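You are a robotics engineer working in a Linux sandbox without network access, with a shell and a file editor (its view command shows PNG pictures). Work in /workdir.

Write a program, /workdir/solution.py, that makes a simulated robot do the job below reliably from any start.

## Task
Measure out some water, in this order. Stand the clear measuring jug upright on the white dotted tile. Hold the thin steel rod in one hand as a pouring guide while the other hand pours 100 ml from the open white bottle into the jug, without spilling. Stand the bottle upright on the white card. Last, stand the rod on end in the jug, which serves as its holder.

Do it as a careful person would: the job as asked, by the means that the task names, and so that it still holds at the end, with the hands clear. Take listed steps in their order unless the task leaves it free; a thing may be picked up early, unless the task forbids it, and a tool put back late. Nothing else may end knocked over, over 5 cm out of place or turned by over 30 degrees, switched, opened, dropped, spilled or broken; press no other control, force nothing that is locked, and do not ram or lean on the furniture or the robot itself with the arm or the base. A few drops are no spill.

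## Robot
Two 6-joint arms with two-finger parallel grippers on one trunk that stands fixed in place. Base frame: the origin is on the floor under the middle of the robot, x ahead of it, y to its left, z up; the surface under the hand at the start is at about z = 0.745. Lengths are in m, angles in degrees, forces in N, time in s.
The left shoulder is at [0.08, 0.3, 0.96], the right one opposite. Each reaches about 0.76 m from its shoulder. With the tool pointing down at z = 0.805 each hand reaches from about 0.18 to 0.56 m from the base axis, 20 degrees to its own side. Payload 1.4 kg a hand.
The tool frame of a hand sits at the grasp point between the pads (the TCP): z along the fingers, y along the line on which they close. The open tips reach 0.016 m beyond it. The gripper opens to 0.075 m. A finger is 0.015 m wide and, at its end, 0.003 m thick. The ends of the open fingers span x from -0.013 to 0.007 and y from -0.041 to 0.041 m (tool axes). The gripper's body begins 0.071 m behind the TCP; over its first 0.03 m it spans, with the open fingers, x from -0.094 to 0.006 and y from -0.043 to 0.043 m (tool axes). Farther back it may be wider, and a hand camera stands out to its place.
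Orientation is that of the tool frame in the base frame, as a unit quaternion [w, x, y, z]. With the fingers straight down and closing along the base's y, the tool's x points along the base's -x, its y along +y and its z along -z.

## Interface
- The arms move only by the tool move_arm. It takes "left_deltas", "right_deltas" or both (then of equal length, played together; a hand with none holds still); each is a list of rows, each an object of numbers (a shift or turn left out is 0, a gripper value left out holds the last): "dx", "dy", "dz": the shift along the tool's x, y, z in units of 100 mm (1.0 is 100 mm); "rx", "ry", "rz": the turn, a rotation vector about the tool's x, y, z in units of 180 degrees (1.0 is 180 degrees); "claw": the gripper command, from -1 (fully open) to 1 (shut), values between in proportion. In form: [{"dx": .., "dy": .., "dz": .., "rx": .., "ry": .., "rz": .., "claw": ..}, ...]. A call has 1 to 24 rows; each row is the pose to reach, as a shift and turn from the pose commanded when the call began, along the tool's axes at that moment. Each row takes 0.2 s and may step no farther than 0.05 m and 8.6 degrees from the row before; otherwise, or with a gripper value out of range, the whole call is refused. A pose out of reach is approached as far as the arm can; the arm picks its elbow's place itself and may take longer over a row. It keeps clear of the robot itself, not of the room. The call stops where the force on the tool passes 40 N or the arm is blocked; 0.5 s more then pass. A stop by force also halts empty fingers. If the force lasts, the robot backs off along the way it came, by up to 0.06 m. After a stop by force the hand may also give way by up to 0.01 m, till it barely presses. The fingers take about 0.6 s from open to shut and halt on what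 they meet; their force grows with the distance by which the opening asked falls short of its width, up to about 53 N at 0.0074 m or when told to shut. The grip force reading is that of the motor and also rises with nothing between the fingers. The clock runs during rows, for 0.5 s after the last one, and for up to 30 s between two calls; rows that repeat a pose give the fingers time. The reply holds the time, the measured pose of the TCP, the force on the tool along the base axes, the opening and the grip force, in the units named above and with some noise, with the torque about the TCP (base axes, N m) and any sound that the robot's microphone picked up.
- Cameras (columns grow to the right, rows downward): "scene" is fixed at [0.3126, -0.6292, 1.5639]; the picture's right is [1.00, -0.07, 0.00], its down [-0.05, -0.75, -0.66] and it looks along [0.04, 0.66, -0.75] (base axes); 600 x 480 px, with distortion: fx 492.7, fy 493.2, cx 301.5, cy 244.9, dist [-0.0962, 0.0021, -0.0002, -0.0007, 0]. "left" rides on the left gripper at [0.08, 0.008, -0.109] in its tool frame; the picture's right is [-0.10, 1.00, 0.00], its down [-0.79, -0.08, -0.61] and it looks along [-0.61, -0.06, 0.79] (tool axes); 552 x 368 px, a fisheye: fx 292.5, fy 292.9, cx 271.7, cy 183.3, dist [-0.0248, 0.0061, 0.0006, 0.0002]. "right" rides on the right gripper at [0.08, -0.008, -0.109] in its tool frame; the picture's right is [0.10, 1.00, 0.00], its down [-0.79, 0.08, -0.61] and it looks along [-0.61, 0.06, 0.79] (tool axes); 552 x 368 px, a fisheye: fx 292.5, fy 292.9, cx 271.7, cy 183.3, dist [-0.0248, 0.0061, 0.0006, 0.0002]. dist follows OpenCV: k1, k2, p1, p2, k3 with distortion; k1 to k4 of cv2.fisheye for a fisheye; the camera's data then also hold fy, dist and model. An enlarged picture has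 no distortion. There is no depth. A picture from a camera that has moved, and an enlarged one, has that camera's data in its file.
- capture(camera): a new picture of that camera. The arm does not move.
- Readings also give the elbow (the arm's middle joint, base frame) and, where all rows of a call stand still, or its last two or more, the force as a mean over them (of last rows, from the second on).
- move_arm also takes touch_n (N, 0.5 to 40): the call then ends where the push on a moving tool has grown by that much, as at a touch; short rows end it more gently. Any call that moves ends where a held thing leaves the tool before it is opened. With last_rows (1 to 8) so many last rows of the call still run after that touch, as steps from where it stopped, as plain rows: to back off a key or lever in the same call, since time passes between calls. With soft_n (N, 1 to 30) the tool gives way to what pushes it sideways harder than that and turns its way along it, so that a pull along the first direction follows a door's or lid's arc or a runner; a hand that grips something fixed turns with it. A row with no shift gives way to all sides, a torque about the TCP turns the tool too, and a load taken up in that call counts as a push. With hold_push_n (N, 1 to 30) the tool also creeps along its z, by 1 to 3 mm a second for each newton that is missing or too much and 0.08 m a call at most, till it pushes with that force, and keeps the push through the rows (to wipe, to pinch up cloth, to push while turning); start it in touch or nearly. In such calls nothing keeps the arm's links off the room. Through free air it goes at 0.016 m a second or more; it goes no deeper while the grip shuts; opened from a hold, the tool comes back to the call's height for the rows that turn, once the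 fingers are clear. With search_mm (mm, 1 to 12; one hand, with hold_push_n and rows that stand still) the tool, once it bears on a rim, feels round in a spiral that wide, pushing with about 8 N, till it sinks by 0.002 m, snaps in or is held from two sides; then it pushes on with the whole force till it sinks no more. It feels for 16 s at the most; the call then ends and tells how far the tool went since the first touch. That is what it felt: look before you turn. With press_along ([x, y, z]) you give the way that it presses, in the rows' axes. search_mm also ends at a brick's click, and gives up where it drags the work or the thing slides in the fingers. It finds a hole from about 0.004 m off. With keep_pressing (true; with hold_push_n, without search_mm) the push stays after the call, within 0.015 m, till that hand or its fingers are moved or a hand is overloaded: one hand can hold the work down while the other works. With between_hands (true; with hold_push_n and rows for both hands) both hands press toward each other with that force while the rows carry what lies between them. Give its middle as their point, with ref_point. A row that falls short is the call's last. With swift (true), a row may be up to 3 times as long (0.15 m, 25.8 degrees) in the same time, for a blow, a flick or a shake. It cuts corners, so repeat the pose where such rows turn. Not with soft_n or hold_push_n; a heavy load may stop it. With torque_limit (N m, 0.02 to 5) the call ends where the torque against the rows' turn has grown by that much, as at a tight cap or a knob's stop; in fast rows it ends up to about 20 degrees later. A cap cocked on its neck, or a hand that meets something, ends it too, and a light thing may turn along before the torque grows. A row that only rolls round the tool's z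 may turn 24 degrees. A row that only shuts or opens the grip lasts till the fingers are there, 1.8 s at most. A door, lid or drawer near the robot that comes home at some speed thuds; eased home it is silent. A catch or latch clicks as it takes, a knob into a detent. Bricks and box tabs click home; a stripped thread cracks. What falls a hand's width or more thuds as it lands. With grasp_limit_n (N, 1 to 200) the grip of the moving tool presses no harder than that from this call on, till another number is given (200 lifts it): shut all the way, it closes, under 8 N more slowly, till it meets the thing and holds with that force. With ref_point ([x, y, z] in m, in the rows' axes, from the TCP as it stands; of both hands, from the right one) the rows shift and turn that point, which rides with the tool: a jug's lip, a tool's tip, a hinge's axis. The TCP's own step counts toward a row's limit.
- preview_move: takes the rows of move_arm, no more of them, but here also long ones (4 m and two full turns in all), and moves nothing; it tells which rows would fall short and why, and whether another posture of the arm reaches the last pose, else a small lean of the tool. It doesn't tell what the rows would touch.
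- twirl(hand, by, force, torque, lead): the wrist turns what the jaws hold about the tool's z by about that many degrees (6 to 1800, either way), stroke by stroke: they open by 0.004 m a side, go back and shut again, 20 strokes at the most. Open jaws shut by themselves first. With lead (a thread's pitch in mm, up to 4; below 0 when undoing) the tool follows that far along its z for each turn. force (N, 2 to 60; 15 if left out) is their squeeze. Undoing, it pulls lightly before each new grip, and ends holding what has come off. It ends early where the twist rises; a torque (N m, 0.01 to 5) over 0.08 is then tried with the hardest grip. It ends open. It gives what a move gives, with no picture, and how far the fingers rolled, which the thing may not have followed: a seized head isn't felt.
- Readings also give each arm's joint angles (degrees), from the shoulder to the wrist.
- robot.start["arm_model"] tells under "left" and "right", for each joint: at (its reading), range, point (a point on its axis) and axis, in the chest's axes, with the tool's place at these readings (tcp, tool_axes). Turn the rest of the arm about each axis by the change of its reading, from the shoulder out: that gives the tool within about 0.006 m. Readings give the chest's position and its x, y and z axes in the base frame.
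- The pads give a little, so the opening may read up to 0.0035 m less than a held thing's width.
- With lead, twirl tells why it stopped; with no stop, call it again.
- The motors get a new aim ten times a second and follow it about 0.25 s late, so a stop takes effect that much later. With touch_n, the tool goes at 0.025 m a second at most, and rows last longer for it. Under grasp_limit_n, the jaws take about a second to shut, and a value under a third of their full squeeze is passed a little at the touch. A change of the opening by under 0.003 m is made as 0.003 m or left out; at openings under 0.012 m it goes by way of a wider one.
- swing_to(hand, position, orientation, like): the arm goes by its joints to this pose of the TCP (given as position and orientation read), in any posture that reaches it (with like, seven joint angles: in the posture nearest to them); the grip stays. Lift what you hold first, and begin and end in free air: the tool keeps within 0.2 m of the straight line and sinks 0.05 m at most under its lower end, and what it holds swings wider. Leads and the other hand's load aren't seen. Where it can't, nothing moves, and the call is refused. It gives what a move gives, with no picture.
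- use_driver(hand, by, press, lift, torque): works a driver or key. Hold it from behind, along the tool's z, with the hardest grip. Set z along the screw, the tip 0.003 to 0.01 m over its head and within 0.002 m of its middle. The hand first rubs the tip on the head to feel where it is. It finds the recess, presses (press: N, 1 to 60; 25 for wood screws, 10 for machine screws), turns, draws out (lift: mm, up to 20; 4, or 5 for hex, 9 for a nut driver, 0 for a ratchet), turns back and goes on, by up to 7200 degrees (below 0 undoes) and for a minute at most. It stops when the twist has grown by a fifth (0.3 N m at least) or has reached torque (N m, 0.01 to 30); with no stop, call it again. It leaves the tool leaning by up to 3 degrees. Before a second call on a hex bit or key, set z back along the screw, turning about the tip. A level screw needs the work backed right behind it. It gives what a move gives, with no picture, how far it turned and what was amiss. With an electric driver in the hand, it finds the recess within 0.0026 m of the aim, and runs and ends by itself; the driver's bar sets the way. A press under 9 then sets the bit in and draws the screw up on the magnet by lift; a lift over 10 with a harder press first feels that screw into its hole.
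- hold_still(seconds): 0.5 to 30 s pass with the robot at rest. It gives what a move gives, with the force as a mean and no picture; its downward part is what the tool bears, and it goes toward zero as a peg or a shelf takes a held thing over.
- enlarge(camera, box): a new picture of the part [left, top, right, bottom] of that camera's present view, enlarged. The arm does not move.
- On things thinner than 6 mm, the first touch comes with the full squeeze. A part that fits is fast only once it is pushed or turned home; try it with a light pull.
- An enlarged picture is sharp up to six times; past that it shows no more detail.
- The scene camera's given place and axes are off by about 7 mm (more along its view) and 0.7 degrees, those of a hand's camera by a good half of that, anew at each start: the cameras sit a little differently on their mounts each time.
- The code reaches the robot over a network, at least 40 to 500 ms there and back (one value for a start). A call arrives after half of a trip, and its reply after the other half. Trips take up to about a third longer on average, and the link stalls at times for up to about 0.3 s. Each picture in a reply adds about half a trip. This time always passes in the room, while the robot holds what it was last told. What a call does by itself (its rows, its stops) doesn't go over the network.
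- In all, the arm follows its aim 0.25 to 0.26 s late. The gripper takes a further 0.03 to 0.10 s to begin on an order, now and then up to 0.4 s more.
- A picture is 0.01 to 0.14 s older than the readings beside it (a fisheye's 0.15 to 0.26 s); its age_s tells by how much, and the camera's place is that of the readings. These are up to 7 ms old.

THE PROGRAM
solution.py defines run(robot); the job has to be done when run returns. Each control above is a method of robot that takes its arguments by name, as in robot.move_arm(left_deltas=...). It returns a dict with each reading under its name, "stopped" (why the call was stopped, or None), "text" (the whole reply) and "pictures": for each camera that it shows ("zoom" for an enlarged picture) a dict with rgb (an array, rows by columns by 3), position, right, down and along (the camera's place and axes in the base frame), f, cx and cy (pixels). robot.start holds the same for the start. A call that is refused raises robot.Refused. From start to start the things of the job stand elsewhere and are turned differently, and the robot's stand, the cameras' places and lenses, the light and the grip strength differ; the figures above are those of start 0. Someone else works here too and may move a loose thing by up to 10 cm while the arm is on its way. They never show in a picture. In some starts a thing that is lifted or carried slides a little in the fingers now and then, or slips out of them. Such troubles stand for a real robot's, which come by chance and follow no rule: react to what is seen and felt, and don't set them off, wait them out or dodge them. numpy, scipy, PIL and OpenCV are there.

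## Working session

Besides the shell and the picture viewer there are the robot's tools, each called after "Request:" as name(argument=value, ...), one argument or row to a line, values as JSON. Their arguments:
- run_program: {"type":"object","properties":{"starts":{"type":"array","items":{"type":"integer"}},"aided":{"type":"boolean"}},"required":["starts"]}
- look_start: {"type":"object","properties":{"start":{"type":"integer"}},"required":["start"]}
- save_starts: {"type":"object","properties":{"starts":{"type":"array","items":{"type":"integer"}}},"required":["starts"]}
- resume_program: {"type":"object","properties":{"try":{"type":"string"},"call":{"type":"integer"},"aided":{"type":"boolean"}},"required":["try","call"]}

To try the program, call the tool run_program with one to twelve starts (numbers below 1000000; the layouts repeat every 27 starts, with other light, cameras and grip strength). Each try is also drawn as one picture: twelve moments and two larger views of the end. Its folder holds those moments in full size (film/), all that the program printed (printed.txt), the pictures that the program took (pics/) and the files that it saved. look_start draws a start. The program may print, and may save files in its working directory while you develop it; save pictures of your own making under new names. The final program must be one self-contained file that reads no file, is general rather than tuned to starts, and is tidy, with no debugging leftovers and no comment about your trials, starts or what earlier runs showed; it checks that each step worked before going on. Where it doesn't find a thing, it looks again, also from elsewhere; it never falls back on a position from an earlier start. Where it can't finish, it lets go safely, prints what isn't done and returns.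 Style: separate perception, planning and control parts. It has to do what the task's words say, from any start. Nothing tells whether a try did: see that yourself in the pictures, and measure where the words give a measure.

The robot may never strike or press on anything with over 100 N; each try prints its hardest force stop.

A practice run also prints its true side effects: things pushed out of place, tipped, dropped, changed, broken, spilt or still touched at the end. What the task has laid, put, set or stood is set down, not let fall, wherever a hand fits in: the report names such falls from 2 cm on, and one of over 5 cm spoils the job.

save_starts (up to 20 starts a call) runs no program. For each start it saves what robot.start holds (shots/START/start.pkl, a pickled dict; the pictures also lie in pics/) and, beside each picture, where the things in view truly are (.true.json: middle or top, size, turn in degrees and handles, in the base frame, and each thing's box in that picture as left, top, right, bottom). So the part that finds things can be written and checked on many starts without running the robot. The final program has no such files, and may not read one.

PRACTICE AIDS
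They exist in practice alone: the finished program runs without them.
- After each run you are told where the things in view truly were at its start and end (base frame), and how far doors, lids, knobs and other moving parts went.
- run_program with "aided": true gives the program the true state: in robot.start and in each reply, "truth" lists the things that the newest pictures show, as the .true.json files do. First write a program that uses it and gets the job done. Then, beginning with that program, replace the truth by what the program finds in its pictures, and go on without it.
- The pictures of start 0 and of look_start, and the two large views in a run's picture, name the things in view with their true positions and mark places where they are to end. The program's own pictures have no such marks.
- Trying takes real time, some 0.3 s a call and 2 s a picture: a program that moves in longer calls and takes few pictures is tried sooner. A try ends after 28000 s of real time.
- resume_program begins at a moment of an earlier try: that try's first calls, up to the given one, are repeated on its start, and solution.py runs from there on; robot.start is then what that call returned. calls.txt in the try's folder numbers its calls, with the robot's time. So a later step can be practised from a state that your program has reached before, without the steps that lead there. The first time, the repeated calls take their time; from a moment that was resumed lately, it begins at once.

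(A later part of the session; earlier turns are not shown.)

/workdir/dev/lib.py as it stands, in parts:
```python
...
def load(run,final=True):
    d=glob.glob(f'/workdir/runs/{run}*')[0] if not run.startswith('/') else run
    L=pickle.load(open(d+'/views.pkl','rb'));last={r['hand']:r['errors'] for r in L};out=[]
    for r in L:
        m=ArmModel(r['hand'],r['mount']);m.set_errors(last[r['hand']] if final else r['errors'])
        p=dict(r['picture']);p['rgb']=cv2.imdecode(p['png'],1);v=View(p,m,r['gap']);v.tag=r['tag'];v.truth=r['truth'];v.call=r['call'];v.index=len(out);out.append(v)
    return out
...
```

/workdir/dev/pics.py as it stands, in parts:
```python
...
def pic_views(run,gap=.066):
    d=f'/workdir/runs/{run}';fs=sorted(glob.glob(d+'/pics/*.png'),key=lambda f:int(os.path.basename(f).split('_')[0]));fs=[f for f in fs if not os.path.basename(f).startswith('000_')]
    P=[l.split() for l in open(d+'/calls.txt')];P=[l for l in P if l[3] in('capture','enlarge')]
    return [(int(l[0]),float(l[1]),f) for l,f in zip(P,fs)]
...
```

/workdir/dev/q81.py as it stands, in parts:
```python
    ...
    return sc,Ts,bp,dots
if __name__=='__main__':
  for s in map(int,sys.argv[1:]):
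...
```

View /workdir/dev/a.png

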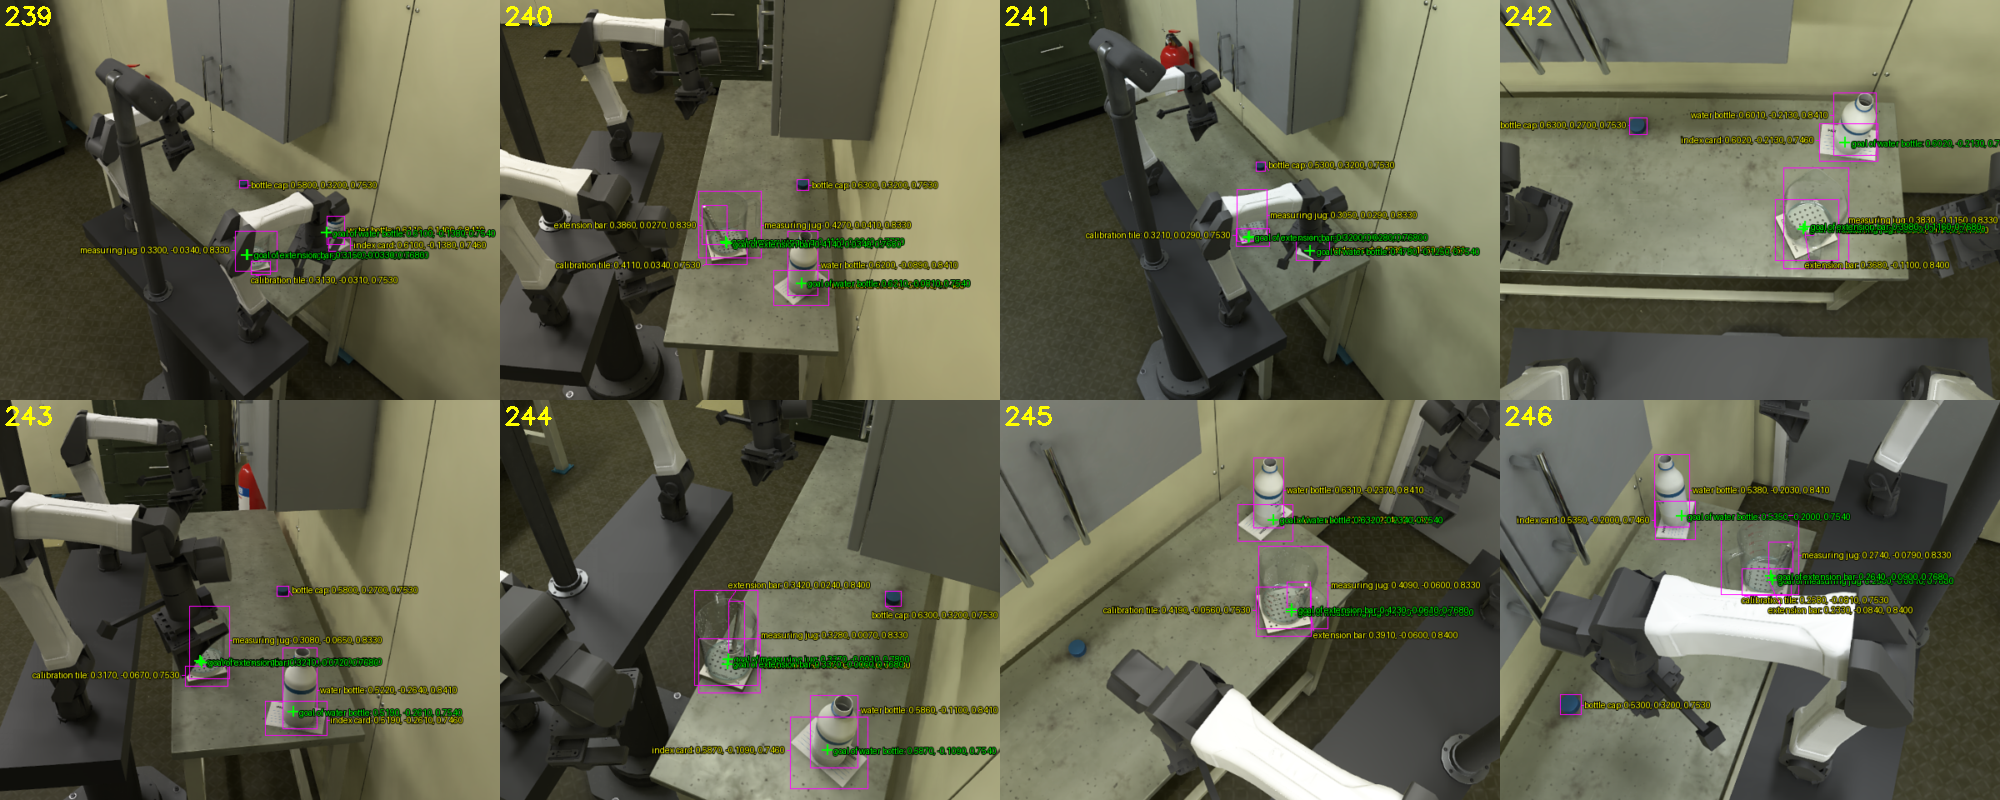

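View /workdir/runs/043_start242/film.png

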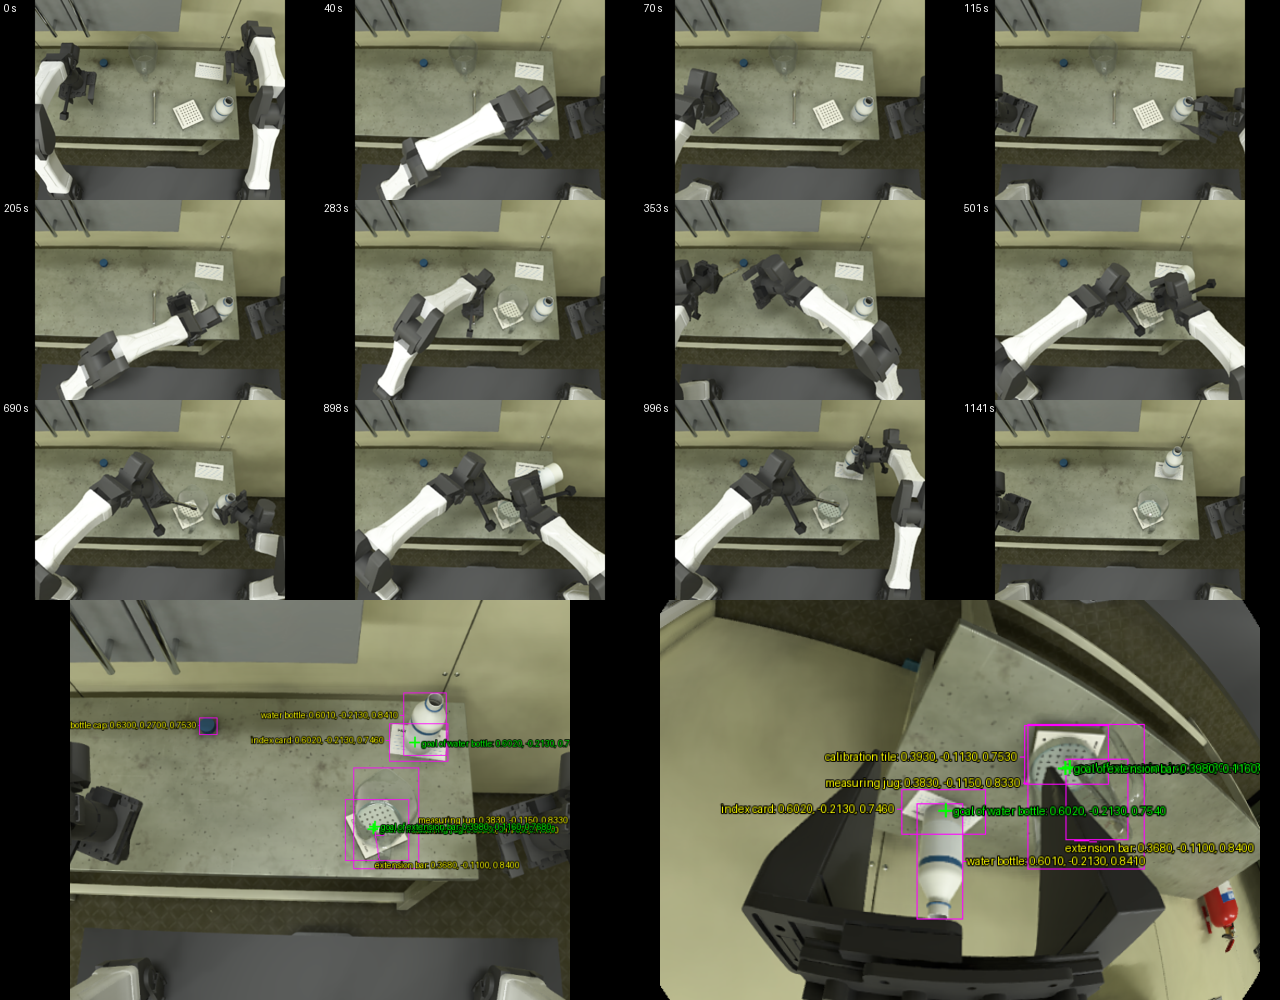

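Request:
run_program(
  starts=[247,248,249,250,251,252,253,254],
)

```text
start 247: the program ran to its end; ended at 1073 s after 626 calls; force stops 0; side effects: none; picture: runs/044_start247/film.png
truly, at the start (base frame, m): measuring jug middle [0.48, -0.065, 0.817], turned -108.0 degrees; calibration tile middle [0.293, -0.015, 0.753], turned 148.0 degrees; extension bar middle [0.386, 0.193, 0.754], turned -70.0 degrees; water bottle middle [0.278, -0.231, 0.839], turned -140.0 degrees; index card middle [0.573, -0.24, 0.746], turned -7.0 degrees; bottle cap middle [0.58, 0.27, 0.753], turned 0.0 degrees
truly, at the end (base frame, m): measuring jug middle [0.281, -0.011, 0.833], turned 154.0 degrees; calibration tile middle [0.293, -0.015, 0.753], turned 148.0 degrees; extension bar middle [0.268, -0.025, 0.839], turned -171.0 degrees; water bottle middle [0.573, -0.249, 0.841], turned -170.0 degrees; index card middle [0.575, -0.24, 0.746], turned -7.0 degrees; bottle cap middle [0.58, 0.27, 0.753], turned 0.0 degrees
truly, parts that move: right wall cupboard door turns from 0 (shut) to 108 (open) degrees: 0 at the start, 0 to 0 on the way, 0 at the end
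The jug holds about 98 ml.

start 248: the program ran to its end; ended at 1309 s after 552 calls; force stops 0; side effects: none; picture: runs/044_start248/film.png
truly, at the start (base frame, m): measuring jug middle [0.588, 0.061, 0.817], turned 9.0 degrees; calibration tile middle [0.335, -0.047, 0.753], turned 39.0 degrees; extension bar middle [0.393, 0.294, 0.754], turned 0.0 degrees; water bottle middle [0.475, -0.201, 0.839], turned 2.0 degrees; index card middle [0.594, -0.19, 0.746], turned -50.0 degrees; bottle cap middle [0.58, 0.32, 0.753], turned 0.0 degrees
truly, at the end (base frame, m): measuring jug middle [0.347, -0.059, 0.833], turned -45.0 degrees; calibration tile middle [0.335, -0.047, 0.753], turned 39.0 degrees; extension bar middle [0.363, 0.295, 0.754], turned -57.0 degrees; water bottle middle [0.498, -0.194, 0.839], turned 10.0 degrees; index card middle [0.594, -0.19, 0.746], turned -50.0 degrees; bottle cap middle [0.58, 0.32, 0.753], turned 0.0 degrees
truly, parts that move: right wall cupboard door turns from 0 (shut) to 108 (open) degrees: 0 at the start, 0 to 0 on the way, 0 at the end
Trouble in pouring the water along the rod: there is no way to pour.
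Trouble in pouring the water along the rod: there is no way to pour.
Trouble in pouring the water along the rod: there is no way to pour.
Trouble in pouring the water along the rod: there is no way to pour.
Trouble in pouring the water along the rod: there is no way to pour.
Trouble in pouring the water along the rod: there is no way to pour.
Trouble in pouring the water along the rod: there is no way to pour.
Trouble in pouring the water along the rod: there is no way to pour.
Not done: pouring the water along the rod.
Not done: standing the bottle on the card.
Not done: standing the rod in the jug.
The jug holds about 0 ml.

start 249: the program ran to its end; ended at 1069 s after 535 calls; force stops 0; side effects: none; picture: runs/044_start249/film.png
truly, at the start (base frame, m): measuring jug middle [0.55, 0.135, 0.817], turned -111.0 degrees; calibration tile middle [0.452, -0.06, 0.753], turned 7.0 degrees; extension bar middle [0.41, 0.32, 0.754], turned 113.0 degrees; water bottle middle [0.436, -0.221, 0.839], turned 175.0 degrees; index card middle [0.642, -0.145, 0.746], turned 33.0 degrees; bottle cap middle [0.63, 0.32, 0.753], turned 0.0 degrees
truly, at the end (base frame, m): measuring jug middle [0.437, -0.06, 0.833], turned 176.0 degrees; calibration tile middle [0.452, -0.06, 0.753], turned 7.0 degrees; extension bar middle [0.419, -0.056, 0.84], turned 169.0 degrees; water bottle middle [0.642, -0.149, 0.841], turned -141.0 degrees; index card middle [0.642, -0.143, 0.746], turned 34.0 degrees; bottle cap middle [0.63, 0.32, 0.753], turned 0.0 degrees
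truly, parts that move: right wall cupboard door turns from 0 (shut) to 108 (open) degrees: 0 at the start, 0 to 0 on the way, 0 at the end
The jug holds about 102 ml.

start 250: the program ran to its end; ended at 939 s after 549 calls; force stops 0; side effects: none; picture: runs/044_start250/film.png
truly, at the start (base frame, m): measuring jug middle [0.587, 0.063, 0.817], turned 154.0 degrees; calibration tile middle [0.382, -0.091, 0.753], turned -145.0 degrees; extension bar middle [0.332, 0.235, 0.754], turned -43.0 degrees; water bottle middle [0.393, -0.286, 0.839], turned -82.0 degrees; index card middle [0.549, -0.257, 0.746], turned 87.0 degrees; bottle cap middle [0.58, 0.27, 0.753], turned 0.0 degrees
truly, at the end (base frame, m): measuring jug middle [0.368, -0.091, 0.833], turned 162.0 degrees; calibration tile middle [0.382, -0.091, 0.753], turned -145.0 degrees; extension bar middle [0.347, -0.097, 0.839], turned 178.0 degrees; water bottle middle [0.553, -0.266, 0.841], turned -53.0 degrees; index card middle [0.55, -0.256, 0.746], turned 87.0 degrees; bottle cap middle [0.58, 0.27, 0.753], turned 0.0 degrees
truly, parts that move: right wall cupboard door turns from 0 (shut) to 108 (open) degrees: 0 at the start, 0 to 0 on the way, 0 at the end
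Trouble in pouring the water along the rod: move_arm: stopped in row 14 (left hand): the held thing left the tool; the commanded pose is now the measured one.
The jug holds about 99 ml.

start 251: the program ran to its end; ended at 2218 s after 1126 calls; force stops 0; side effects: jug tipped; picture: runs/044_start251/film.png
truly, at the start (base frame, m): measuring jug middle [0.68, 0.06, 0.817], turned 169.0 degrees; calibration tile middle [0.472, -0.094, 0.753], turned -154.0 degrees; extension bar middle [0.469, 0.243, 0.754], turned 145.0 degrees; water bottle middle [0.511, -0.276, 0.839], turned -1.0 degrees; index card middle [0.755, -0.203, 0.746], turned 10.0 degrees; bottle cap middle [0.73, 0.27, 0.753], turned 0.0 degrees
truly, at the end (base frame, m): measuring jug middle [0.634, 0.196, 0.793], turned -134.0 degrees; calibration tile middle [0.472, -0.094, 0.753], turned -154.0 degrees; extension bar middle [0.469, 0.243, 0.754], turned 145.0 degrees; water bottle middle [0.511, -0.276, 0.839], turned -1.0 degrees; index card middle [0.755, -0.203, 0.746], turned 10.0 degrees
truly, parts that move: right wall cupboard door turns from 0 (shut) to 108 (open) degrees: 0 at the start, 0 to 0 on the way, 0 at the end; left wall cupboard door turns from 0 (shut) to 108 (open) degrees: 0 at the start, 0 to 0 on the way, 0 at the end
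Trouble in standing the jug on the tile: the jug is not to be seen.
Trouble in standing the jug on the tile: the jug is not where it seemed to be.
Trouble in standing the jug on the tile: the jug is not to be seen.
Trouble in standing the jug on the tile: the jug is not to be seen.
Trouble in standing the jug on the tile: the jug is not to be seen.
Trouble in standing the jug on the tile: the jug is not where it seemed to be.
Trouble in standing the jug on the tile: the jug is not to be seen.
Trouble in standing the jug on the tile: the jug is not where it seemed to be.
Not done: standing the jug on the tile.
Not done: pouring the water along the rod.
Not done: standing the bottle on the card.
Not done: standing the rod in the jug.
The jug holds about 0 ml.

start 252: the program ran to its end; ended at 2627 s after 1195 calls; force stops 0; side effects: jug tipped; picture: runs/044_start252/film.png
truly, at the start (base frame, m): measuring jug middle [0.648, -0.09, 0.817], turned -78.0 degrees; calibration tile middle [0.36, -0.026, 0.753], turned 110.0 degrees; extension bar middle [0.478, 0.246, 0.754], turned -95.0 degrees; water bottle middle [0.362, -0.214, 0.839], turned 63.0 degrees; index card middle [0.514, -0.217, 0.746], turned 96.0 degrees; bottle cap middle [0.63, 0.27, 0.753], turned 0.0 degrees
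truly, at the end (base frame, m): measuring jug middle [0.662, -0.18, 0.793], turned -35.0 degrees; calibration tile middle [0.36, -0.026, 0.753], turned 110.0 degrees; extension bar middle [0.478, 0.246, 0.754], turned -95.0 degrees; water bottle middle [0.362, -0.214, 0.839], turned 63.0 degrees; index card middle [0.514, -0.217, 0.746], turned 96.0 degrees; bottle cap middle [0.63, 0.27, 0.753], turned 0.0 degrees
truly, parts that move: left wall cupboard door turns from 0 (shut) to 108 (open) degrees: 0 at the start, 0 to 0 on the way, 0 at the end; right wall cupboard door turns from 0 (shut) to 108 (open) degrees: 0 at the start, 0 to 0 on the way, 0 at the end
Trouble in standing the jug on the tile: the jug is not to be seen.
Trouble in standing the jug on the tile: the jug is not to be seen.
Trouble in standing the jug on the tile: the jug is not to be seen.
Trouble in standing the jug on the tile: the jug is not to be seen.
Trouble in standing the jug on the tile: the jug is not to be seen.
Trouble in standing the jug on the tile: the jug is not where it seemed to be.
Trouble in standing the jug on the tile: the jug is not to be seen.
Trouble in standing the jug on the tile: the jug is not where it seemed to be.
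Not done: standing the jug on the tile.
Not done: pouring the water along the rod.
Not done: standing the bottle on the card.
Not done: standing the rod in the jug.
The jug holds about 0 ml.

start 253: the program ran to its end; ended at 1017 s after 551 calls; force stops 0; side effects: none; picture: runs/044_start253/film.png
truly, at the start (base frame, m): measuring jug middle [0.64, 0.188, 0.817], turned 10.0 degrees; calibration tile middle [0.393, 0.014, 0.753], turned 84.0 degrees; extension bar middle [0.407, 0.192, 0.754], turned -24.0 degrees; water bottle middle [0.37, -0.176, 0.839], turned 40.0 degrees; index card middle [0.595, -0.074, 0.746], turned -6.0 degrees; bottle cap middle [0.63, 0.37, 0.753], turned 0.0 degrees
truly, at the end (base frame, m): measuring jug middle [0.409, 0.012, 0.833], turned 5.0 degrees; calibration tile middle [0.393, 0.014, 0.753], turned 84.0 degrees; extension bar middle [0.384, 0.04, 0.838], turned 115.0 degrees; water bottle middle [0.597, -0.076, 0.841], turned 68.0 degrees; index card middle [0.595, -0.074, 0.746], turned -6.0 degrees; bottle cap middle [0.63, 0.37, 0.753], turned 0.0 degrees
truly, parts that move: right wall cupboard door turns from 0 (shut) to 108 (open) degrees: 0 at the start, 0 to 0 on the way, 0 at the end
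The jug holds about 98 ml.

start 254: the program ran to its end; ended at 899 s after 589 calls; force stops 0; side effects: none; picture: runs/044_start254/film.png
truly, at the start (base frame, m): measuring jug middle [0.667, 0.204, 0.817], turned -177.0 degrees; calibration tile middle [0.421, -0.087, 0.753], turned 154.0 degrees; extension bar middle [0.385, 0.166, 0.754], turned -114.0 degrees; water bottle middle [0.377, -0.24, 0.839], turned -69.0 degrees; index card middle [0.609, -0.232, 0.746], turned -99.0 degrees; bottle cap middle [0.68, 0.32, 0.753], turned 0.0 degrees
truly, at the end (base frame, m): measuring jug middle [0.408, -0.085, 0.833], turned 169.0 degrees; calibration tile middle [0.421, -0.087, 0.753], turned 154.0 degrees; extension bar middle [0.389, -0.077, 0.84], turned 154.0 degrees; water bottle middle [0.61, -0.233, 0.841], turned -40.0 degrees; index card middle [0.612, -0.228, 0.746], turned -99.0 degrees
truly, parts that move: right wall cupboard door turns from 0 (shut) to 108 (open) degrees: 0 at the start, 0 to 0 on the way, 0 at the end
The jug holds about 100 ml.
```

```bash
cd /workdir && cat dev/m1.py; for s in 251 252; do ls runs/044_start$s/film | tr '\n' ' '; echo; awk '{printf "%s:%s:%s ", $1,$2,substr($4,1,4)} NR==210{exit}' runs/044_start$s/calls.txt | sed 's/:move//g' | cut -c1-2600; echo; done
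```

```text
import cv2,sys,glob,numpy as np
from common import tile
ims=[]
for a in sys.argv[1:]:
    r,n=a.split(':')
    for k in n.split(','):
        f=glob.glob(f'/workdir/runs/{r}*/pics/{int(k):03d}_*.png')[0];im=cv2.imread(f);im=cv2.resize(im,(int(im.shape[1]*368/im.shape[0]),368));c=np.zeros((368,552,3),np.uint8);c[:,:min(552,im.shape[1])]=im[:,:552];cv2.putText(c,r[-3:]+' '+f.split('/')[-1],(4,14),0,.5,(0,255,255));ims.append(c)
while len(ims)%3: ims.append(ims[0]*0)
cv2.imwrite('a.png',np.vstack([np.hstack(ims[i:i+3]) for i in range(0,len(ims),3)]))
00_0s.png 01_51s.png 02_104s.png 03_196s.png 04_316s.png 05_500s.png 06_776s.png 07_1014s.png 08_1253s.png 09_1473s.png 10_1816s.png 11_2218s.png 
1:1.1:hold 2:1.1:capt 3:1.2:capt 4:4.6 5:8.2 6:8.2:capt 7:8.3:capt 8:9.5 9:11.4 10:11.4:capt 11:13.9 12:13.9:capt 13:16.3 14:17.5 15:19.4 16:19.4:capt 17:21.5 18:21.6:capt 19:23.8 20:26.2 21:26.3:capt 22:26.4:enla 23:28.9 24:32.1 25:32.1:capt 26:32.2:enla 27:34.7 28:34.7:capt 29:34.8:enla 30:36.9 31:36.9:capt 32:37.0:enla 33:39.7 34:39.7:capt 35:39.8:enla 36:42.1 37:42.1:capt 38:42.2:enla 39:44.7 40:44.7:capt 41:44.8:enla 42:48.3 43:48.4:capt 44:48.4:enla 45:50.7 46:50.8:capt 47:50.8:enla 48:56.4 49:60.4 50:60.4:capt 51:60.5:enla 52:62.6 53:62.6:capt 54:62.7:enla 55:68.4 56:69.1 57:72.0 58:72.1:capt 59:72.2:enla 60:75.2 61:75.3:capt 62:75.4:enla 63:77.9 64:77.9:capt 65:78.0:enla 66:81.7 67:81.8:capt 68:81.8:enla 69:85.1 70:85.2:capt 71:85.2:enla 72:87.3 73:87.4:capt 74:87.5:enla 75:91.2 76:91.3:capt 77:91.4:enla 78:96.8 79:98.2 80:98.2:capt 81:98.3:enla 82:101.2 83:101.3:capt 84:101.3:enla 85:104.2 86:104.3:capt 87:104.4:enla 88:109.2 89:139.7 90:139.8:capt 91:139.8:enla 92:143.2 93:143.2:capt 94:143.3:enla 95:145.9 96:146.0:capt 97:146.1:enla 98:149.2 99:150.5 100:155.7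 101:155.8:capt 102:162.8 103:164.7 104:164.7:capt 105:164.8:enla 106:170.3 107:170.4:capt 108:170.4:enla 109:175.2 110:175.2:capt 111:175.3:enla 112:181.1 113:183.4 114:183.4:capt 115:185.7 116:185.7:capt 117:188.3 118:189.5 119:193.6 120:193.7:capt 121:195.8 122:195.8:capt 123:200.6 124:206.8 125:206.9:capt 126:207.0:enla 127:211.4 128:211.4:capt 129:211.5:enla 130:214.6 131:214.7:capt 132:214.8:enla 133:221.7 134:223.7 135:223.8:capt 136:225.8 137:225.9:capt 138:228.7 139:229.9 140:233.7 141:233.8:capt 142:236.0 143:236.1:capt 144:240.3 145:243.2 146:245.5 147:245.5:capt 148:249.4 149:249.4:capt 150:251.5 151:251.5:capt 152:256.9 153:257.9 154:257.9:capt 155:261.5 156:262.7 157:265.4 158:265.4:capt 159:270.9 160:271.6 161:271.7:capt 162:273.7 163:273.8:capt 164:279.3 165:282.0 166:282.1:capt 167:287.1 168:291.7 169:293.8 170:293.8:capt 171:297.6 172:297.6:capt 173:302.3 174:302.4:capt 175:305.0 176:305.1:capt 177:310.7 178:315.9 179:315.9:capt 180:318.9 181:319.0:capt 182:324.4 183:325.1 184:326.3 185:330.6 186:330.6:capt 187:336.1 188:340.3 189:340.3:capt 190:343.8 191:343.8:capt 192:345.9 193:345.9:capt 194:348.6 195:348.6:capt 196:354.2 197:358.6 198:358.6:capt 199:364.0 200:364.8 201:375.1 202:375.1:capt 203:375.2:enla 204:380.6 205:380.7:capt 206:380.8:enla 207:385.3 208:385.4:capt 209:385.5:enla 210:389.5 

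00_0s.png 01_48s.png 02_124s.png 03_231s.png 04_382s.png 05_599s.png 06_920s.png 07_1136s.png 08_1403s.png 09_1732s.png 10_2245s.png 11_2627s.png 
1:1.2:hold 2:1.6:capt 3:2.1:capt 4:5.9 5:9.8 6:10.1:capt 7:10.7:capt 8:12.3 9:14.4 10:14.8:capt 11:17.9 12:18.2:capt 13:21.7 14:23.1 15:25.1 16:25.4:capt 17:28.2 18:28.5:capt 19:31.2 20:34.8 21:35.2:capt 22:35.7:enla 23:39.4 24:43.0 25:43.3:capt 26:43.9:enla 27:47.2 28:47.5:capt 29:48.0:enla 30:51.6 31:52.0:capt 32:52.5:enla 33:55.0 34:55.4:capt 35:55.9:enla 36:58.6 37:59.0:capt 38:59.5:enla 39:63.2 40:63.6:capt 41:64.1:enla 42:68.0 43:68.4:capt 44:68.9:enla 45:72.5 46:72.8:capt 47:73.3:enla 48:77.4 49:77.8:capt 50:78.3:enla 51:80.6 52:81.0:capt 53:81.5:enla 54:86.1 55:88.8 56:89.2:capt 57:89.7:enla 58:94.2 59:94.6:capt 60:95.1:enla 61:98.4 62:98.8:capt 63:99.3:enla 64:103.2 65:103.6:capt 66:104.1:enla 67:106.8 68:107.2:capt 69:108.7:hold 70:109.1:capt 71:110.6:hold 72:110.9:capt 73:112.5:hold 74:112.8:enla 75:117.3 76:117.7:capt 77:118.2:enla 78:124.2 79:127.1 80:127.5:capt 81:128.0:enla 82:131.1 83:131.4:capt 84:133.0:hold 85:133.3:capt 86:134.8:hold 87:135.2:capt 88:135.8:enla 89:139.3 90:139.6:capt 91:140.2:enla 92:143.1 93:143.4:capt 94:144.0:enla 95:148.5 96:180.5 97:180.9:capt 98:181.4:enla 99:187.7 100:188.8 101:189.1:capt 102:189.6:enla 103:192.9 104:193.3:capt 105:193.8:enla 106:196.5 107:198.9 108:199.3:capt 109:202.2 110:202.5:capt 111:205.9 112:210.4 113:212.6 114:212.9:capt 115:215.9 116:216.2:capt 117:219.4 118:223.1 119:225.3 120:225.6:capt 121:231.4 122:232.7 123:233.0:capt 124:236.2 125:236.5:capt 126:242.4 127:247.2 128:247.6:capt 129:253.4 130:254.9 131:256.4 132:258.6 133:258.9:capt 134:264.5 135:264.9:capt 136:267.5 137:267.9:capt 138:273.7 139:277.8 140:278.1:capt 141:283.8 142:289.9 143:292.3 144:292.6:capt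 145:298.5 146:300.2 147:300.5:capt 148:304.9 149:305.2:capt 150:307.9 151:308.3:capt 152:314.2 153:317.1 154:317.4:capt 155:321.2 156:321.5:capt 157:327.2 158:328.6 159:331.0 160:331.3:capt 161:337.0 162:337.3:capt 163:341.4 164:341.7:capt 165:346.0 166:346.4:capt 167:352.3 168:357.1 169:357.5:capt 170:360.7 171:361.1:capt 172:367.0 173:368.4 174:374.4 175:375.9 176:381.6 177:381.9:capt 178:382.5:enla 179:387.8 180:388.2:capt 181:388.7:enla 182:395.1 183:400.8 184:404.0 185:404.4:capt 186:404.9:enla 187:407.7 188:409.8 189:410.2:capt 190:412.5 191:412.9:capt 192:415.3 193:421.5 194:423.6 195:426.0 196:426.4:capt 197:428.6 198:429.0:capt 199:431.8 200:434.9 201:437.1 202:437.5:capt 203:442.7 204:443.1:capt 205:445.4 206:445.7:capt 207:451.6 208:452.6 209:453.0:capt 210:457.4 
```

View /workdir/runs/044_start251/film.png

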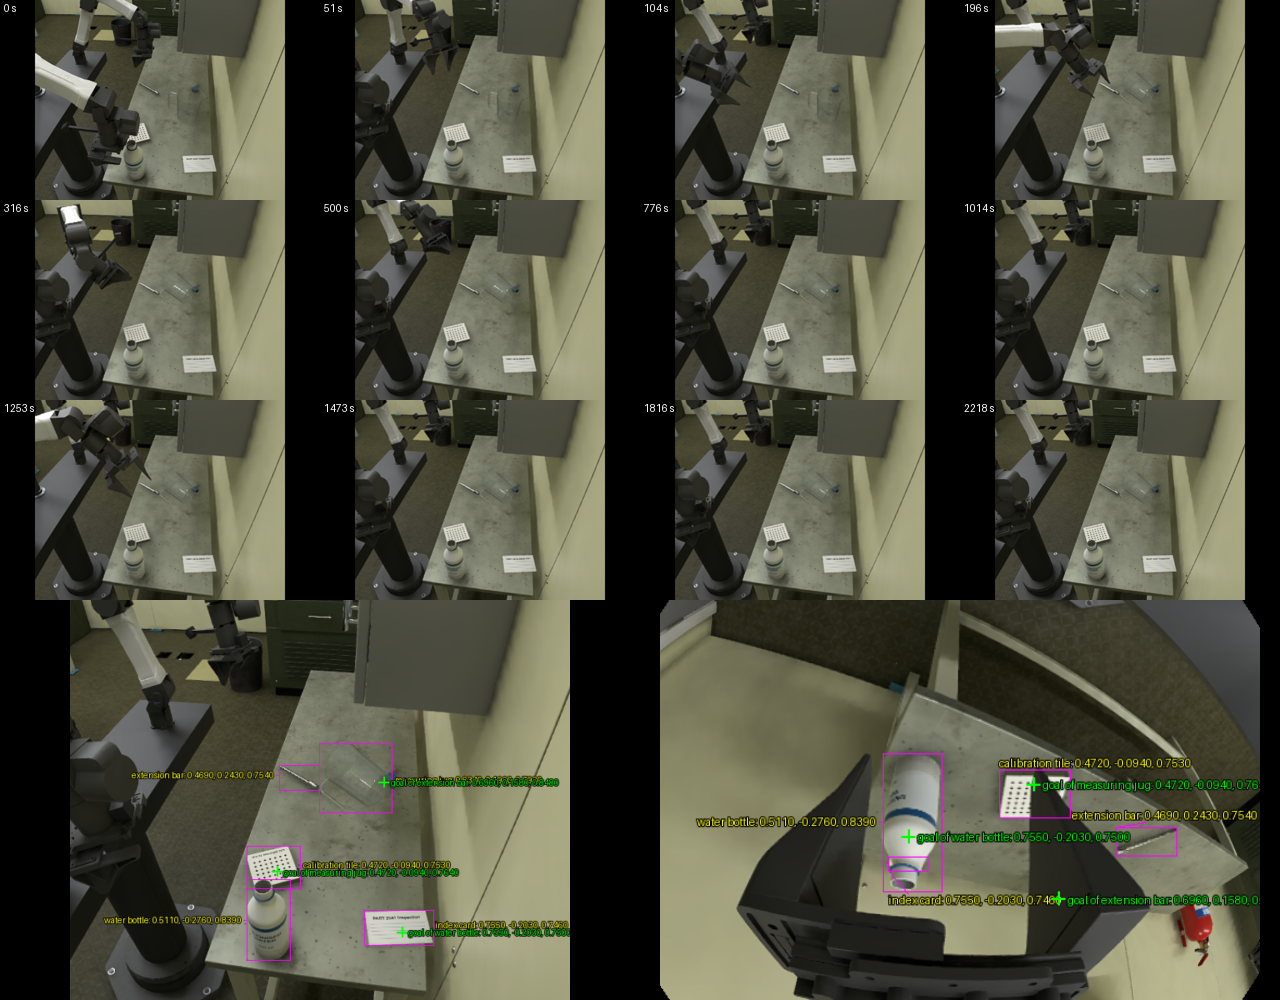

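View /workdir/runs/044_start252/film.png

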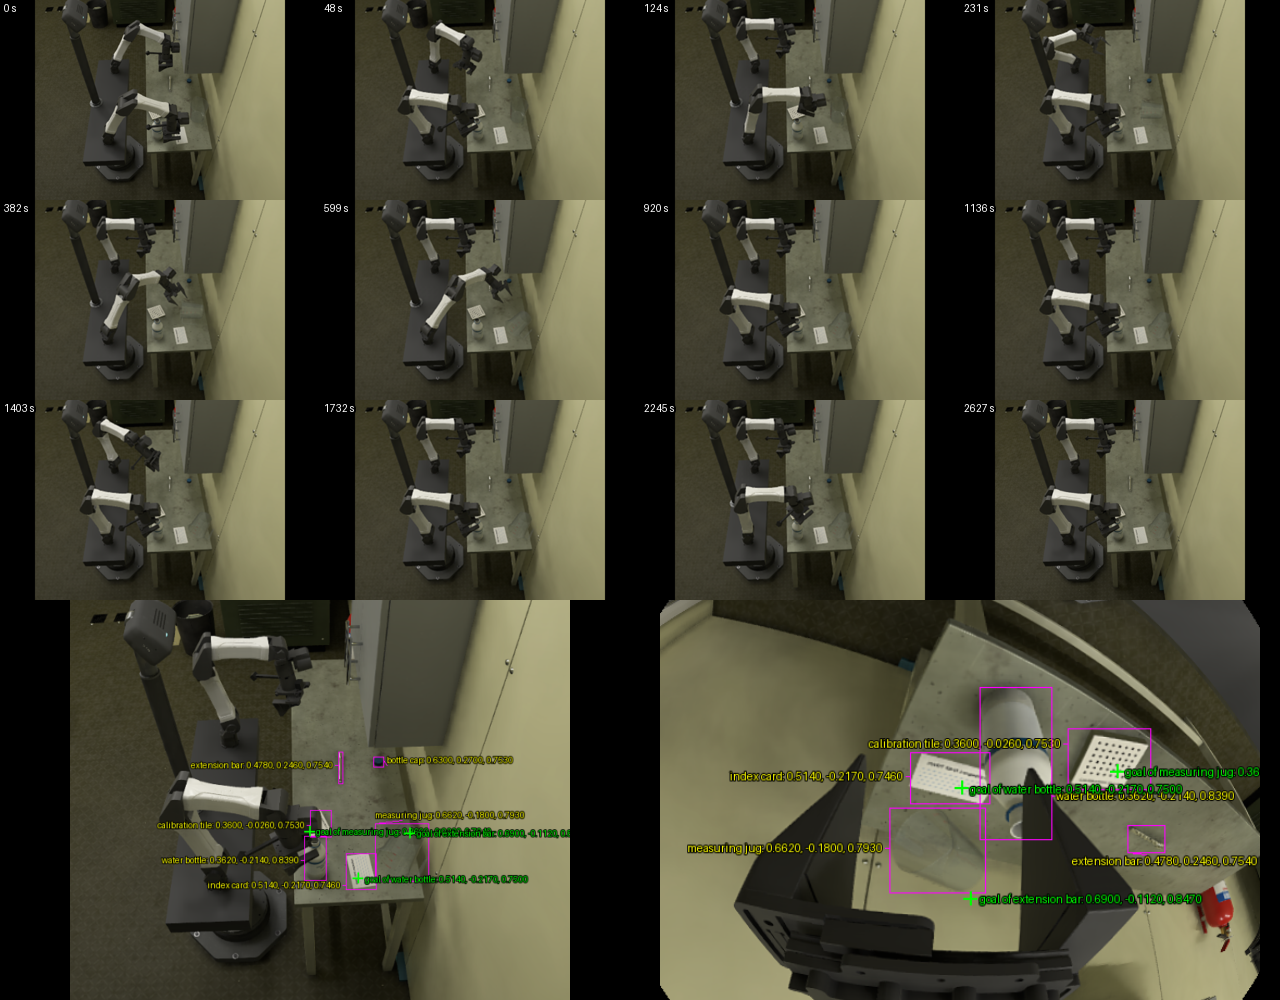

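```bash
cd /workdir && cat src/54_cell.py
```

```text
# ======================================================================================
# Control: both arms at the bench
# ======================================================================================


class Cell:
    """Moves the arms among the things, and keeps track of where these are."""

    def __init__(self, robot):
        self.link = Link(robot)
        self.link.wait(0.5)
        self.arms = [Arm(self.link, name) for name in SIDES]
        self.left, self.right = self.arms
        self.scene = Scene()
        self.taken_from = {}
        self.aloft = False

    def other(self, arm):
        return self.right if arm is self.left else self.left

    def free_arms(self):
        return [arm for arm in self.arms if not arm.held]

    def nearest(self, place):
        return max(self.free_arms(), key=lambda arm: SIDES[arm.name] * place[1])

    def body(self, arm):
        return Space(arm.model, arm.balls(), []).as_obstacle(arm.joints)

    def space(self, arm, without=(), alone=False):
        others = [] if alone else [self.body(self.other(arm))]
        return Space(arm.model, arm.balls(), obstacles(self.scene, without) + others)

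    def airspace(self, arm, high=False):
        """The space for quick moves, well away from the other arm; high keeps above all that may be on the bench."""
        layer = [block([0.15, -0.5, 0], [2, 0.55, BENCH + BOTTLE_HEIGHT + 0.005])] if high else []
        return self.space(arm, alone=True).with_obstacles(widened(self.body(self.other(arm)), 0.03), *layer)

    def route(self, arm, posture, high=False):
        """Joint postures that lead to this one, or None. What has to stay upright cannot go this way."""
        if arm.held not in (None, "rod"):
            return None
        spaces = [self.airspace(arm, high)]
        if arm.held:
            spaces.insert(0, spaces[0].with_obstacles(brink(self.scene.bench_edge)))
        routes = (space.route(arm.joints, posture, margin) for margin in (0.035, 0.02, 0.008) for space in spaces)
        return next(filter(None, routes), None)

    def go(self, arm, posture):
        route = self.route(arm, posture)
        if not route:
            raise Trouble(f"the {arm.name} arm finds no way")
        arm.travel(route)

    def park_pose(self, arm):
        side = SIDES[arm.name]
        if arm.held:  # over the middle of the bench
            return tool_pose([self.scene.bench_edge + 0.17, 0.3 * side, 0.97], -rad(20) * side, rad(35))
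        return tool_pose([0.27, 0.33 * side, 1.0], -rad(20) * side, rad(78))

    def park(self, arm):
        """Take an empty hand, or the one with the rod, out of the way."""
        if arm.held in (None, "rod"):
            self.go(arm, arm.model.solve(self.park_pose(arm)))
        if arm.jolted and not arm.held:
            arm.jolted = False
            arm.start_afresh()

    def lift_off(self):
        """Take the hands up from where they start: the left one under the cupboard, the right one over the bottle."""
        pose = self.left.pose
        pose[0, 3] = min(pose[0, 3], 0.28)
        self.left.glide(pose, self.park_pose(self.left))
        pose = self.right.pose
        pose[0, 3], pose[2, 3] = min(pose[0, 3], 0.48), 0.93
        self.right.glide(pose, tool_pose([pose[0, 3], -0.32, 1.0], 0, rad(75)), self.park_pose(self.right))
        self.aloft = True

    # ---------------------------------------------------------------- looking

    def viewpoints(self, arm, target, radius, distances, name=None, high=False, elevations=(35, 88)):
        """Postures from which the arm's camera has a clear view of a ball round the target."""
        postures = self.airspace(arm, high).viewpoints(target, radius, distances, rad(elevations))
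        if len(postures):
            eyes = (arm.model.tool(postures) @ arm.model.mount)[:, :3, 3]
            blockers = self.space(arm, [name, "tile", "jug"]).obstacles[1:]
            seen = in_sight(eyes, ring(target, 0.6 * radius, 6), blockers).sum(1)
            postures = postures[seen >= min(6, np.percentile(seen, 70))]
        return postures

    def tour(self, arm, postures, high=False):
        """Yields a wide view from each of the postures to which there is a way."""
        for posture in postures:
            route = self.route(arm, posture, high)
            if route:
                arm.travel(route)
                yield arm.look()

    def survey(self, arms, count=1):
        """Wide views of the whole bench, taken from above all that may stand on it."""
        views = []
        for arm in arms:
            self.park(arm)
            for y in np.array([0.22, 0.02, -0.15])[:2 + (len(arms) == 1)] * SIDES[arm.name]:
                target = np.array([self.scene.bench_edge + 0.22, y, BENCH])
                postures = self.viewpoints(arm, target, 0.1, (0.3, 0.5), high=True)
                views += self.tour(arm, varied(postures, arm.joints, count), high=True)
            self.park(arm)
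        return views

    def observe(self, arm, name, count=2):
        """Wide and enlarged views of a thing from different sides."""
        other = self.other(arm)
        held = other.held == name
        target = middle_of(name, other.pose @ other.in_hand if held else self.scene[name])
        radius = {"jug": 0.11, "bottle": 0.1}.get(name, 0.085)
        elevations = (0, 30) if held and name == "rod" else (35, 88)
        views = []
        for _ in range(3):
            postures = self.viewpoints(arm, target, radius, (0.22, 0.45), name, elevations=elevations)
            for wide in self.tour(arm, arm_views(arm.model, postures, arm.joints, target, count - len(views) // 2)):
                across = radius * wide.pose[:3, :2].T
                views += [wide, arm.zoom(wide, target + np.vstack([across, -across]))]
            if len(views) == 2 * count:
                break
        return views

    def sight_tile(self, arm, place, count):
        """Views of the tile from varied postures: the wide ones, and the enlarged ones with the dots' pose."""
        postures = self.viewpoints(arm, place, 0.06, (0.25, 0.42), "tile", high=True)
        views, sightings = [], []
        for wide in self.tour(arm, varied(postures, arm.joints, count), high=True):
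            views.append(wide)
            close = arm.zoom(wide, ring(place, 0.09))
            dots = find_dots(close, place)
            if dots is not None:
                sightings.append((close, dots))
        return views, sightings

    def search_tile(self, views):
        """Look closely at the white patches in these views. Returns a sighting of the tile's dots, or None."""
        for place in white_patches(views, self.scene, 3):
            arm = self.nearest(place)
            sightings = self.sight_tile(arm, place, 1)[1]
            self.park(arm)
            if sightings:
                return sightings[0]
        return None

    def calibrate(self, place):
        """Learn the arms' errors from views of the tile. Returns the wide views taken on the way."""
        views, sightings = [], []
        for arm in self.arms:
            wide, close = self.sight_tile(arm, place, 10)
            self.park(arm)
            if len(close) < 7:
                raise Trouble(f"the {arm.name} camera saw the tile too seldom")
            views, sightings = views + wide, sightings + close
        for _ in range(4):
            dots, misfits = calibrate([arm.model for arm in self.arms], sightings)
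            if misfits.max() < 2.5:
                break
            del sightings[misfits.argmax()]
        else:
            raise Trouble("the views of the tile do not agree")
        for view in views + [view for view, _ in sightings]:
            view.locate()
        self.scene.poses["tile"] = tile_from_dots(dots, [view for view, _ in sightings])
        return views

    def get_bearings(self):
        """Find the bench and the tile, calibrate the arms, and find everything else."""
        if not self.aloft:
            self.lift_off()
        self.scene.poses.clear()
        views = [arm.look() for arm in self.arms]
        # Till the arms are calibrated, the furniture is taken to be nearer than it seems.
        self.scene.bench_edge = max(NEAREST_BENCH, (find_bench_edge(views) or 0) - 0.05)
        views += self.survey(self.arms)
        sighting = self.search_tile(views) or self.search_tile(self.survey(self.arms, 2))
        if sighting is None:
            raise Trouble("the tile is not to be seen")
        views += self.calibrate(np.array([*sighting[1][:2, 3], TILE_TOP]))
        for view in views:
            view.locate()
        self.scene.bench_edge = find_bench_edge(views) or self.scene.bench_edge
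        for name in ("bottle", "card", "rod", "jug"):
            self.search(name, views)
        cap = find_cap(views, self.scene)
        if cap is not None:
            self.scene.poses["cap"] = cap

    def search(self, name, views=()):
        """Look for a thing on the whole bench, in these views and if need be in new ones."""
        rest = Scene(self.scene.bench_edge, {other: pose for other, pose in self.scene.poses.items() if other != name})
        for count in (1, 2, 3, 0):
            pose, match = find(name, views, rest) if views else (None, 0)
            if match > GOOD_MATCH[name]:
                self.scene.poses[name] = jug_turn(views, pose) if name == "jug" else pose
                return
            if count:
                views = self.survey(self.free_arms(), count)
        raise Trouble(f"the {name} is not to be seen")

    def locate(self, name, arm):
        """Find exactly where a thing is now."""
        for _ in range(4):
            before, views = self.scene[name], self.observe(arm, name, 3 if name == "jug" else 2)
            pose, match = find(name, views, self.scene) if views else (None, 0)
            if match < GOOD_MATCH[name]:
                self.search(name)
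                continue
            if name == "jug":
                pose = jug_turn(views, pose, before if name in self.taken_from else None)
            self.scene.poses[name] = pose
            if apart(name, pose, before) < 0.025:
                return
        raise Trouble(f"the {name} is not where it seemed to be")

    def locate_tile(self, arm):
        before = self.scene["tile"]
        for _ in range(3):
            for view in self.observe(arm, "tile", 1)[::-1]:
                dots = find_dots(view, before[:3, 3])
                if dots is not None:
                    self.scene.poses["tile"] = tile_from_dots(dots, [view], before)
                    return
        sighting = self.search_tile(self.survey(self.free_arms()))
        if sighting is None:
            raise Trouble("the tile is not to be seen")
        self.scene.poses["tile"] = tile_from_dots(sighting[1], [sighting[0]])

    # ---------------------------------------------------------------- handling

    def take(self, arm, name, tool):
        """Grip a thing with the tool at this pose."""
        pose, ready = self.scene[name], arm.model.solve(backed(tool, *APPROACH[name]))
        arm.grip(OPENING[name])
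        self.go(arm, ready)
        if not still_there(name, [arm.look()], self.scene):
            self.locate(name, arm)
            if apart(name, self.scene[name], pose) > 0.004:
                raise Trouble(f"the {name} is no longer where it was")
            self.go(arm, ready)
        arm.glide(blend(arm.aim, tool, 0.5))
        arm.settle(0.002, 2)
        arm.glide(tool, step=0.008)
        arm.settle()
        self.taken_from[name] = self.scene.poses.pop(name)
        arm.held, arm.in_hand = name, inverse(tool) @ pose
        arm.grip(0)
        arm.hold_gap = arm.gap
        if not arm.has(name):
            raise Trouble(f"the fingers did not close on the {name}")

    def check_hold(self, arm):
        """Make sure that the hand still has its thing, and see how that sits in the fingers. Returns the match."""
        views, helper, arm.hold_gap = [], self.other(arm), arm.gap
        if arm.held != "bottle":  # the hand's own camera looks along the rod and sees little of the jug
            views = self.observe(helper, arm.held)
            self.park(helper)
            if not views:
                raise Trouble(f"the {helper.name} camera gets no view of the {arm.held}")
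        own = arm.look()
        if not arm.has(arm.held):
            raise Trouble(f"the {arm.held} has left the hand")
        in_hand, match = find_in_hand(arm.held, [own, *views], own.tool, arm.in_hand)
        if match > 0.7 * GOOD_MATCH[arm.held]:
            arm.in_hand = in_hand
        return match

    def lift(self, arm):
        arm.glide(raised(arm.aim, LIFT[arm.held]), step=0.01)
        arm.settle(0.003)

    def plan_carry(self, arm, place):
        return plan_set_down(self.space(arm), arm.held, arm.in_hand, arm.aim, place)

    def carry(self, arm, place):
        """Take the held thing upright to above this place. Returns the pose that it is to have there."""
        plan = self.plan_carry(arm, place)
        if plan is None:
            raise Trouble(f"there is no way to carry the {arm.held} to its place")
        arm.haul(*plan[2])
        return plan[1] @ arm.in_hand

    def set_down(self, arm, pose, opening=None):
        """Lower the held thing to where it rests at this pose, and let go of it."""
        tool = pose @ inverse(arm.in_hand)
        arm.glide(raised(tool, 0.008), step=0.012)
        arm.settle()
        arm.glide(raised(tool, -0.002), step=0.003)
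        arm.settle(0.0025, 2)
        self.let_go(arm, pose, opening)

    def let_go(self, arm, pose, opening=None):
        """Open the hand and draw it back from its thing, which stays at this pose."""
        name = arm.held
        arm.held, arm.slipped, self.scene.poses[name] = None, False, pose
        arm.grip(opening or OPENING[name])
        away = backed(arm.aim, *APPROACH[name])
        arm.glide(away if arm.model.slack(arm.model.solve(away)) > -0.04 else raised(arm.aim, 0.02))

    def put_back(self, arm):
        """Return the held thing to where it was taken from."""
        pose = self.taken_from[arm.held]
        if arm.held != "rod":
            return self.set_down(arm, self.carry(arm, pose[:3, 3]))
        tools = plan_rod_raising(self.space(arm), pose)
        if tools is None or tilt_of(arm.in_hand) < rad(120):
            self.go(arm, arm.model.solve(raised(pose @ inverse(arm.in_hand), CARRY)))
            return self.set_down(arm, pose)
        self.go(arm, arm.model.solve(raised(tools[-1], CARRY)))
        arm.glide(tools[-1], step=0.01)
        arm.grip(0, LIGHT_GRIP)
        arm.glide(*tools[::-1], step=0.012, swing=rad(4))
        self.let_go(arm, pose)

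    def recover(self):
        """After trouble: see what the hands still hold, and draw back from what they have lost."""
        for arm in self.arms:
            if arm.held and not arm.slipped:
                arm.grip(0)
            if arm.held and not arm.has(arm.held):
                self.let_go(arm, self.scene.landing(arm.held, arm.pose @ arm.in_hand))
            arm.slipped = False
        for arm in self.free_arms():
            self.park(arm)
        for arm in self.arms:
            if arm.loosened:
                self.check_hold(arm)
```

```bash
cd /workdir/dev && export OMP_NUM_THREADS=1 OPENBLAS_NUM_THREADS=1 && cat > q94.py <<'E'
import glob,os,sys,json,cv2,numpy as np
def pic_views(run):
    d=f'/workdir/runs/{run}';fs=sorted(glob.glob(d+'/pics/*.png'),key=lambda f:int(os.path.basename(f).split('_')[0]));fs=[f for f in fs if not os.path.basename(f).startswith('000_')]
    P=[l.split() for l in open(d+'/calls.txt')];P=[l for l in P if l[3] in('capture','enlarge')]
    return [(int(l[0]),float(l[1]),f) for l,f in zip(P,fs)]
if __name__=='__main__':
    ims=[]
    for a in sys.argv[1:]:
        run,lo,hi=a.split(':')
        for c,t,f in pic_views(run):
            if int(lo)<=c<=int(hi):
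                j=json.load(open(f[:-4]+'.json'));im=cv2.imread(f);im=cv2.resize(im,(int(im.shape[1]*300/im.shape[0]),300));k=np.zeros((300,450,3),np.uint8);k[:,:min(450,im.shape[1])]=im[:,:450]
                cv2.putText(k,f"{run[-3:]} c{c} {os.path.basename(f)[:-4]} {np.round(j['position'],2)}",(4,14),0,.5,(0,255,255));ims.append(k)
    while len(ims)%4: ims.append(ims[0]*0)
    cv2.imwrite('a.png',np.vstack([np.hstack(ims[i:i+4]) for i in range(0,len(ims),4)]))
E
python q94.py 044_start251:86:116; cp a.png b.png; python q94.py 044_start252:93:116
```

```text
(no output)
```

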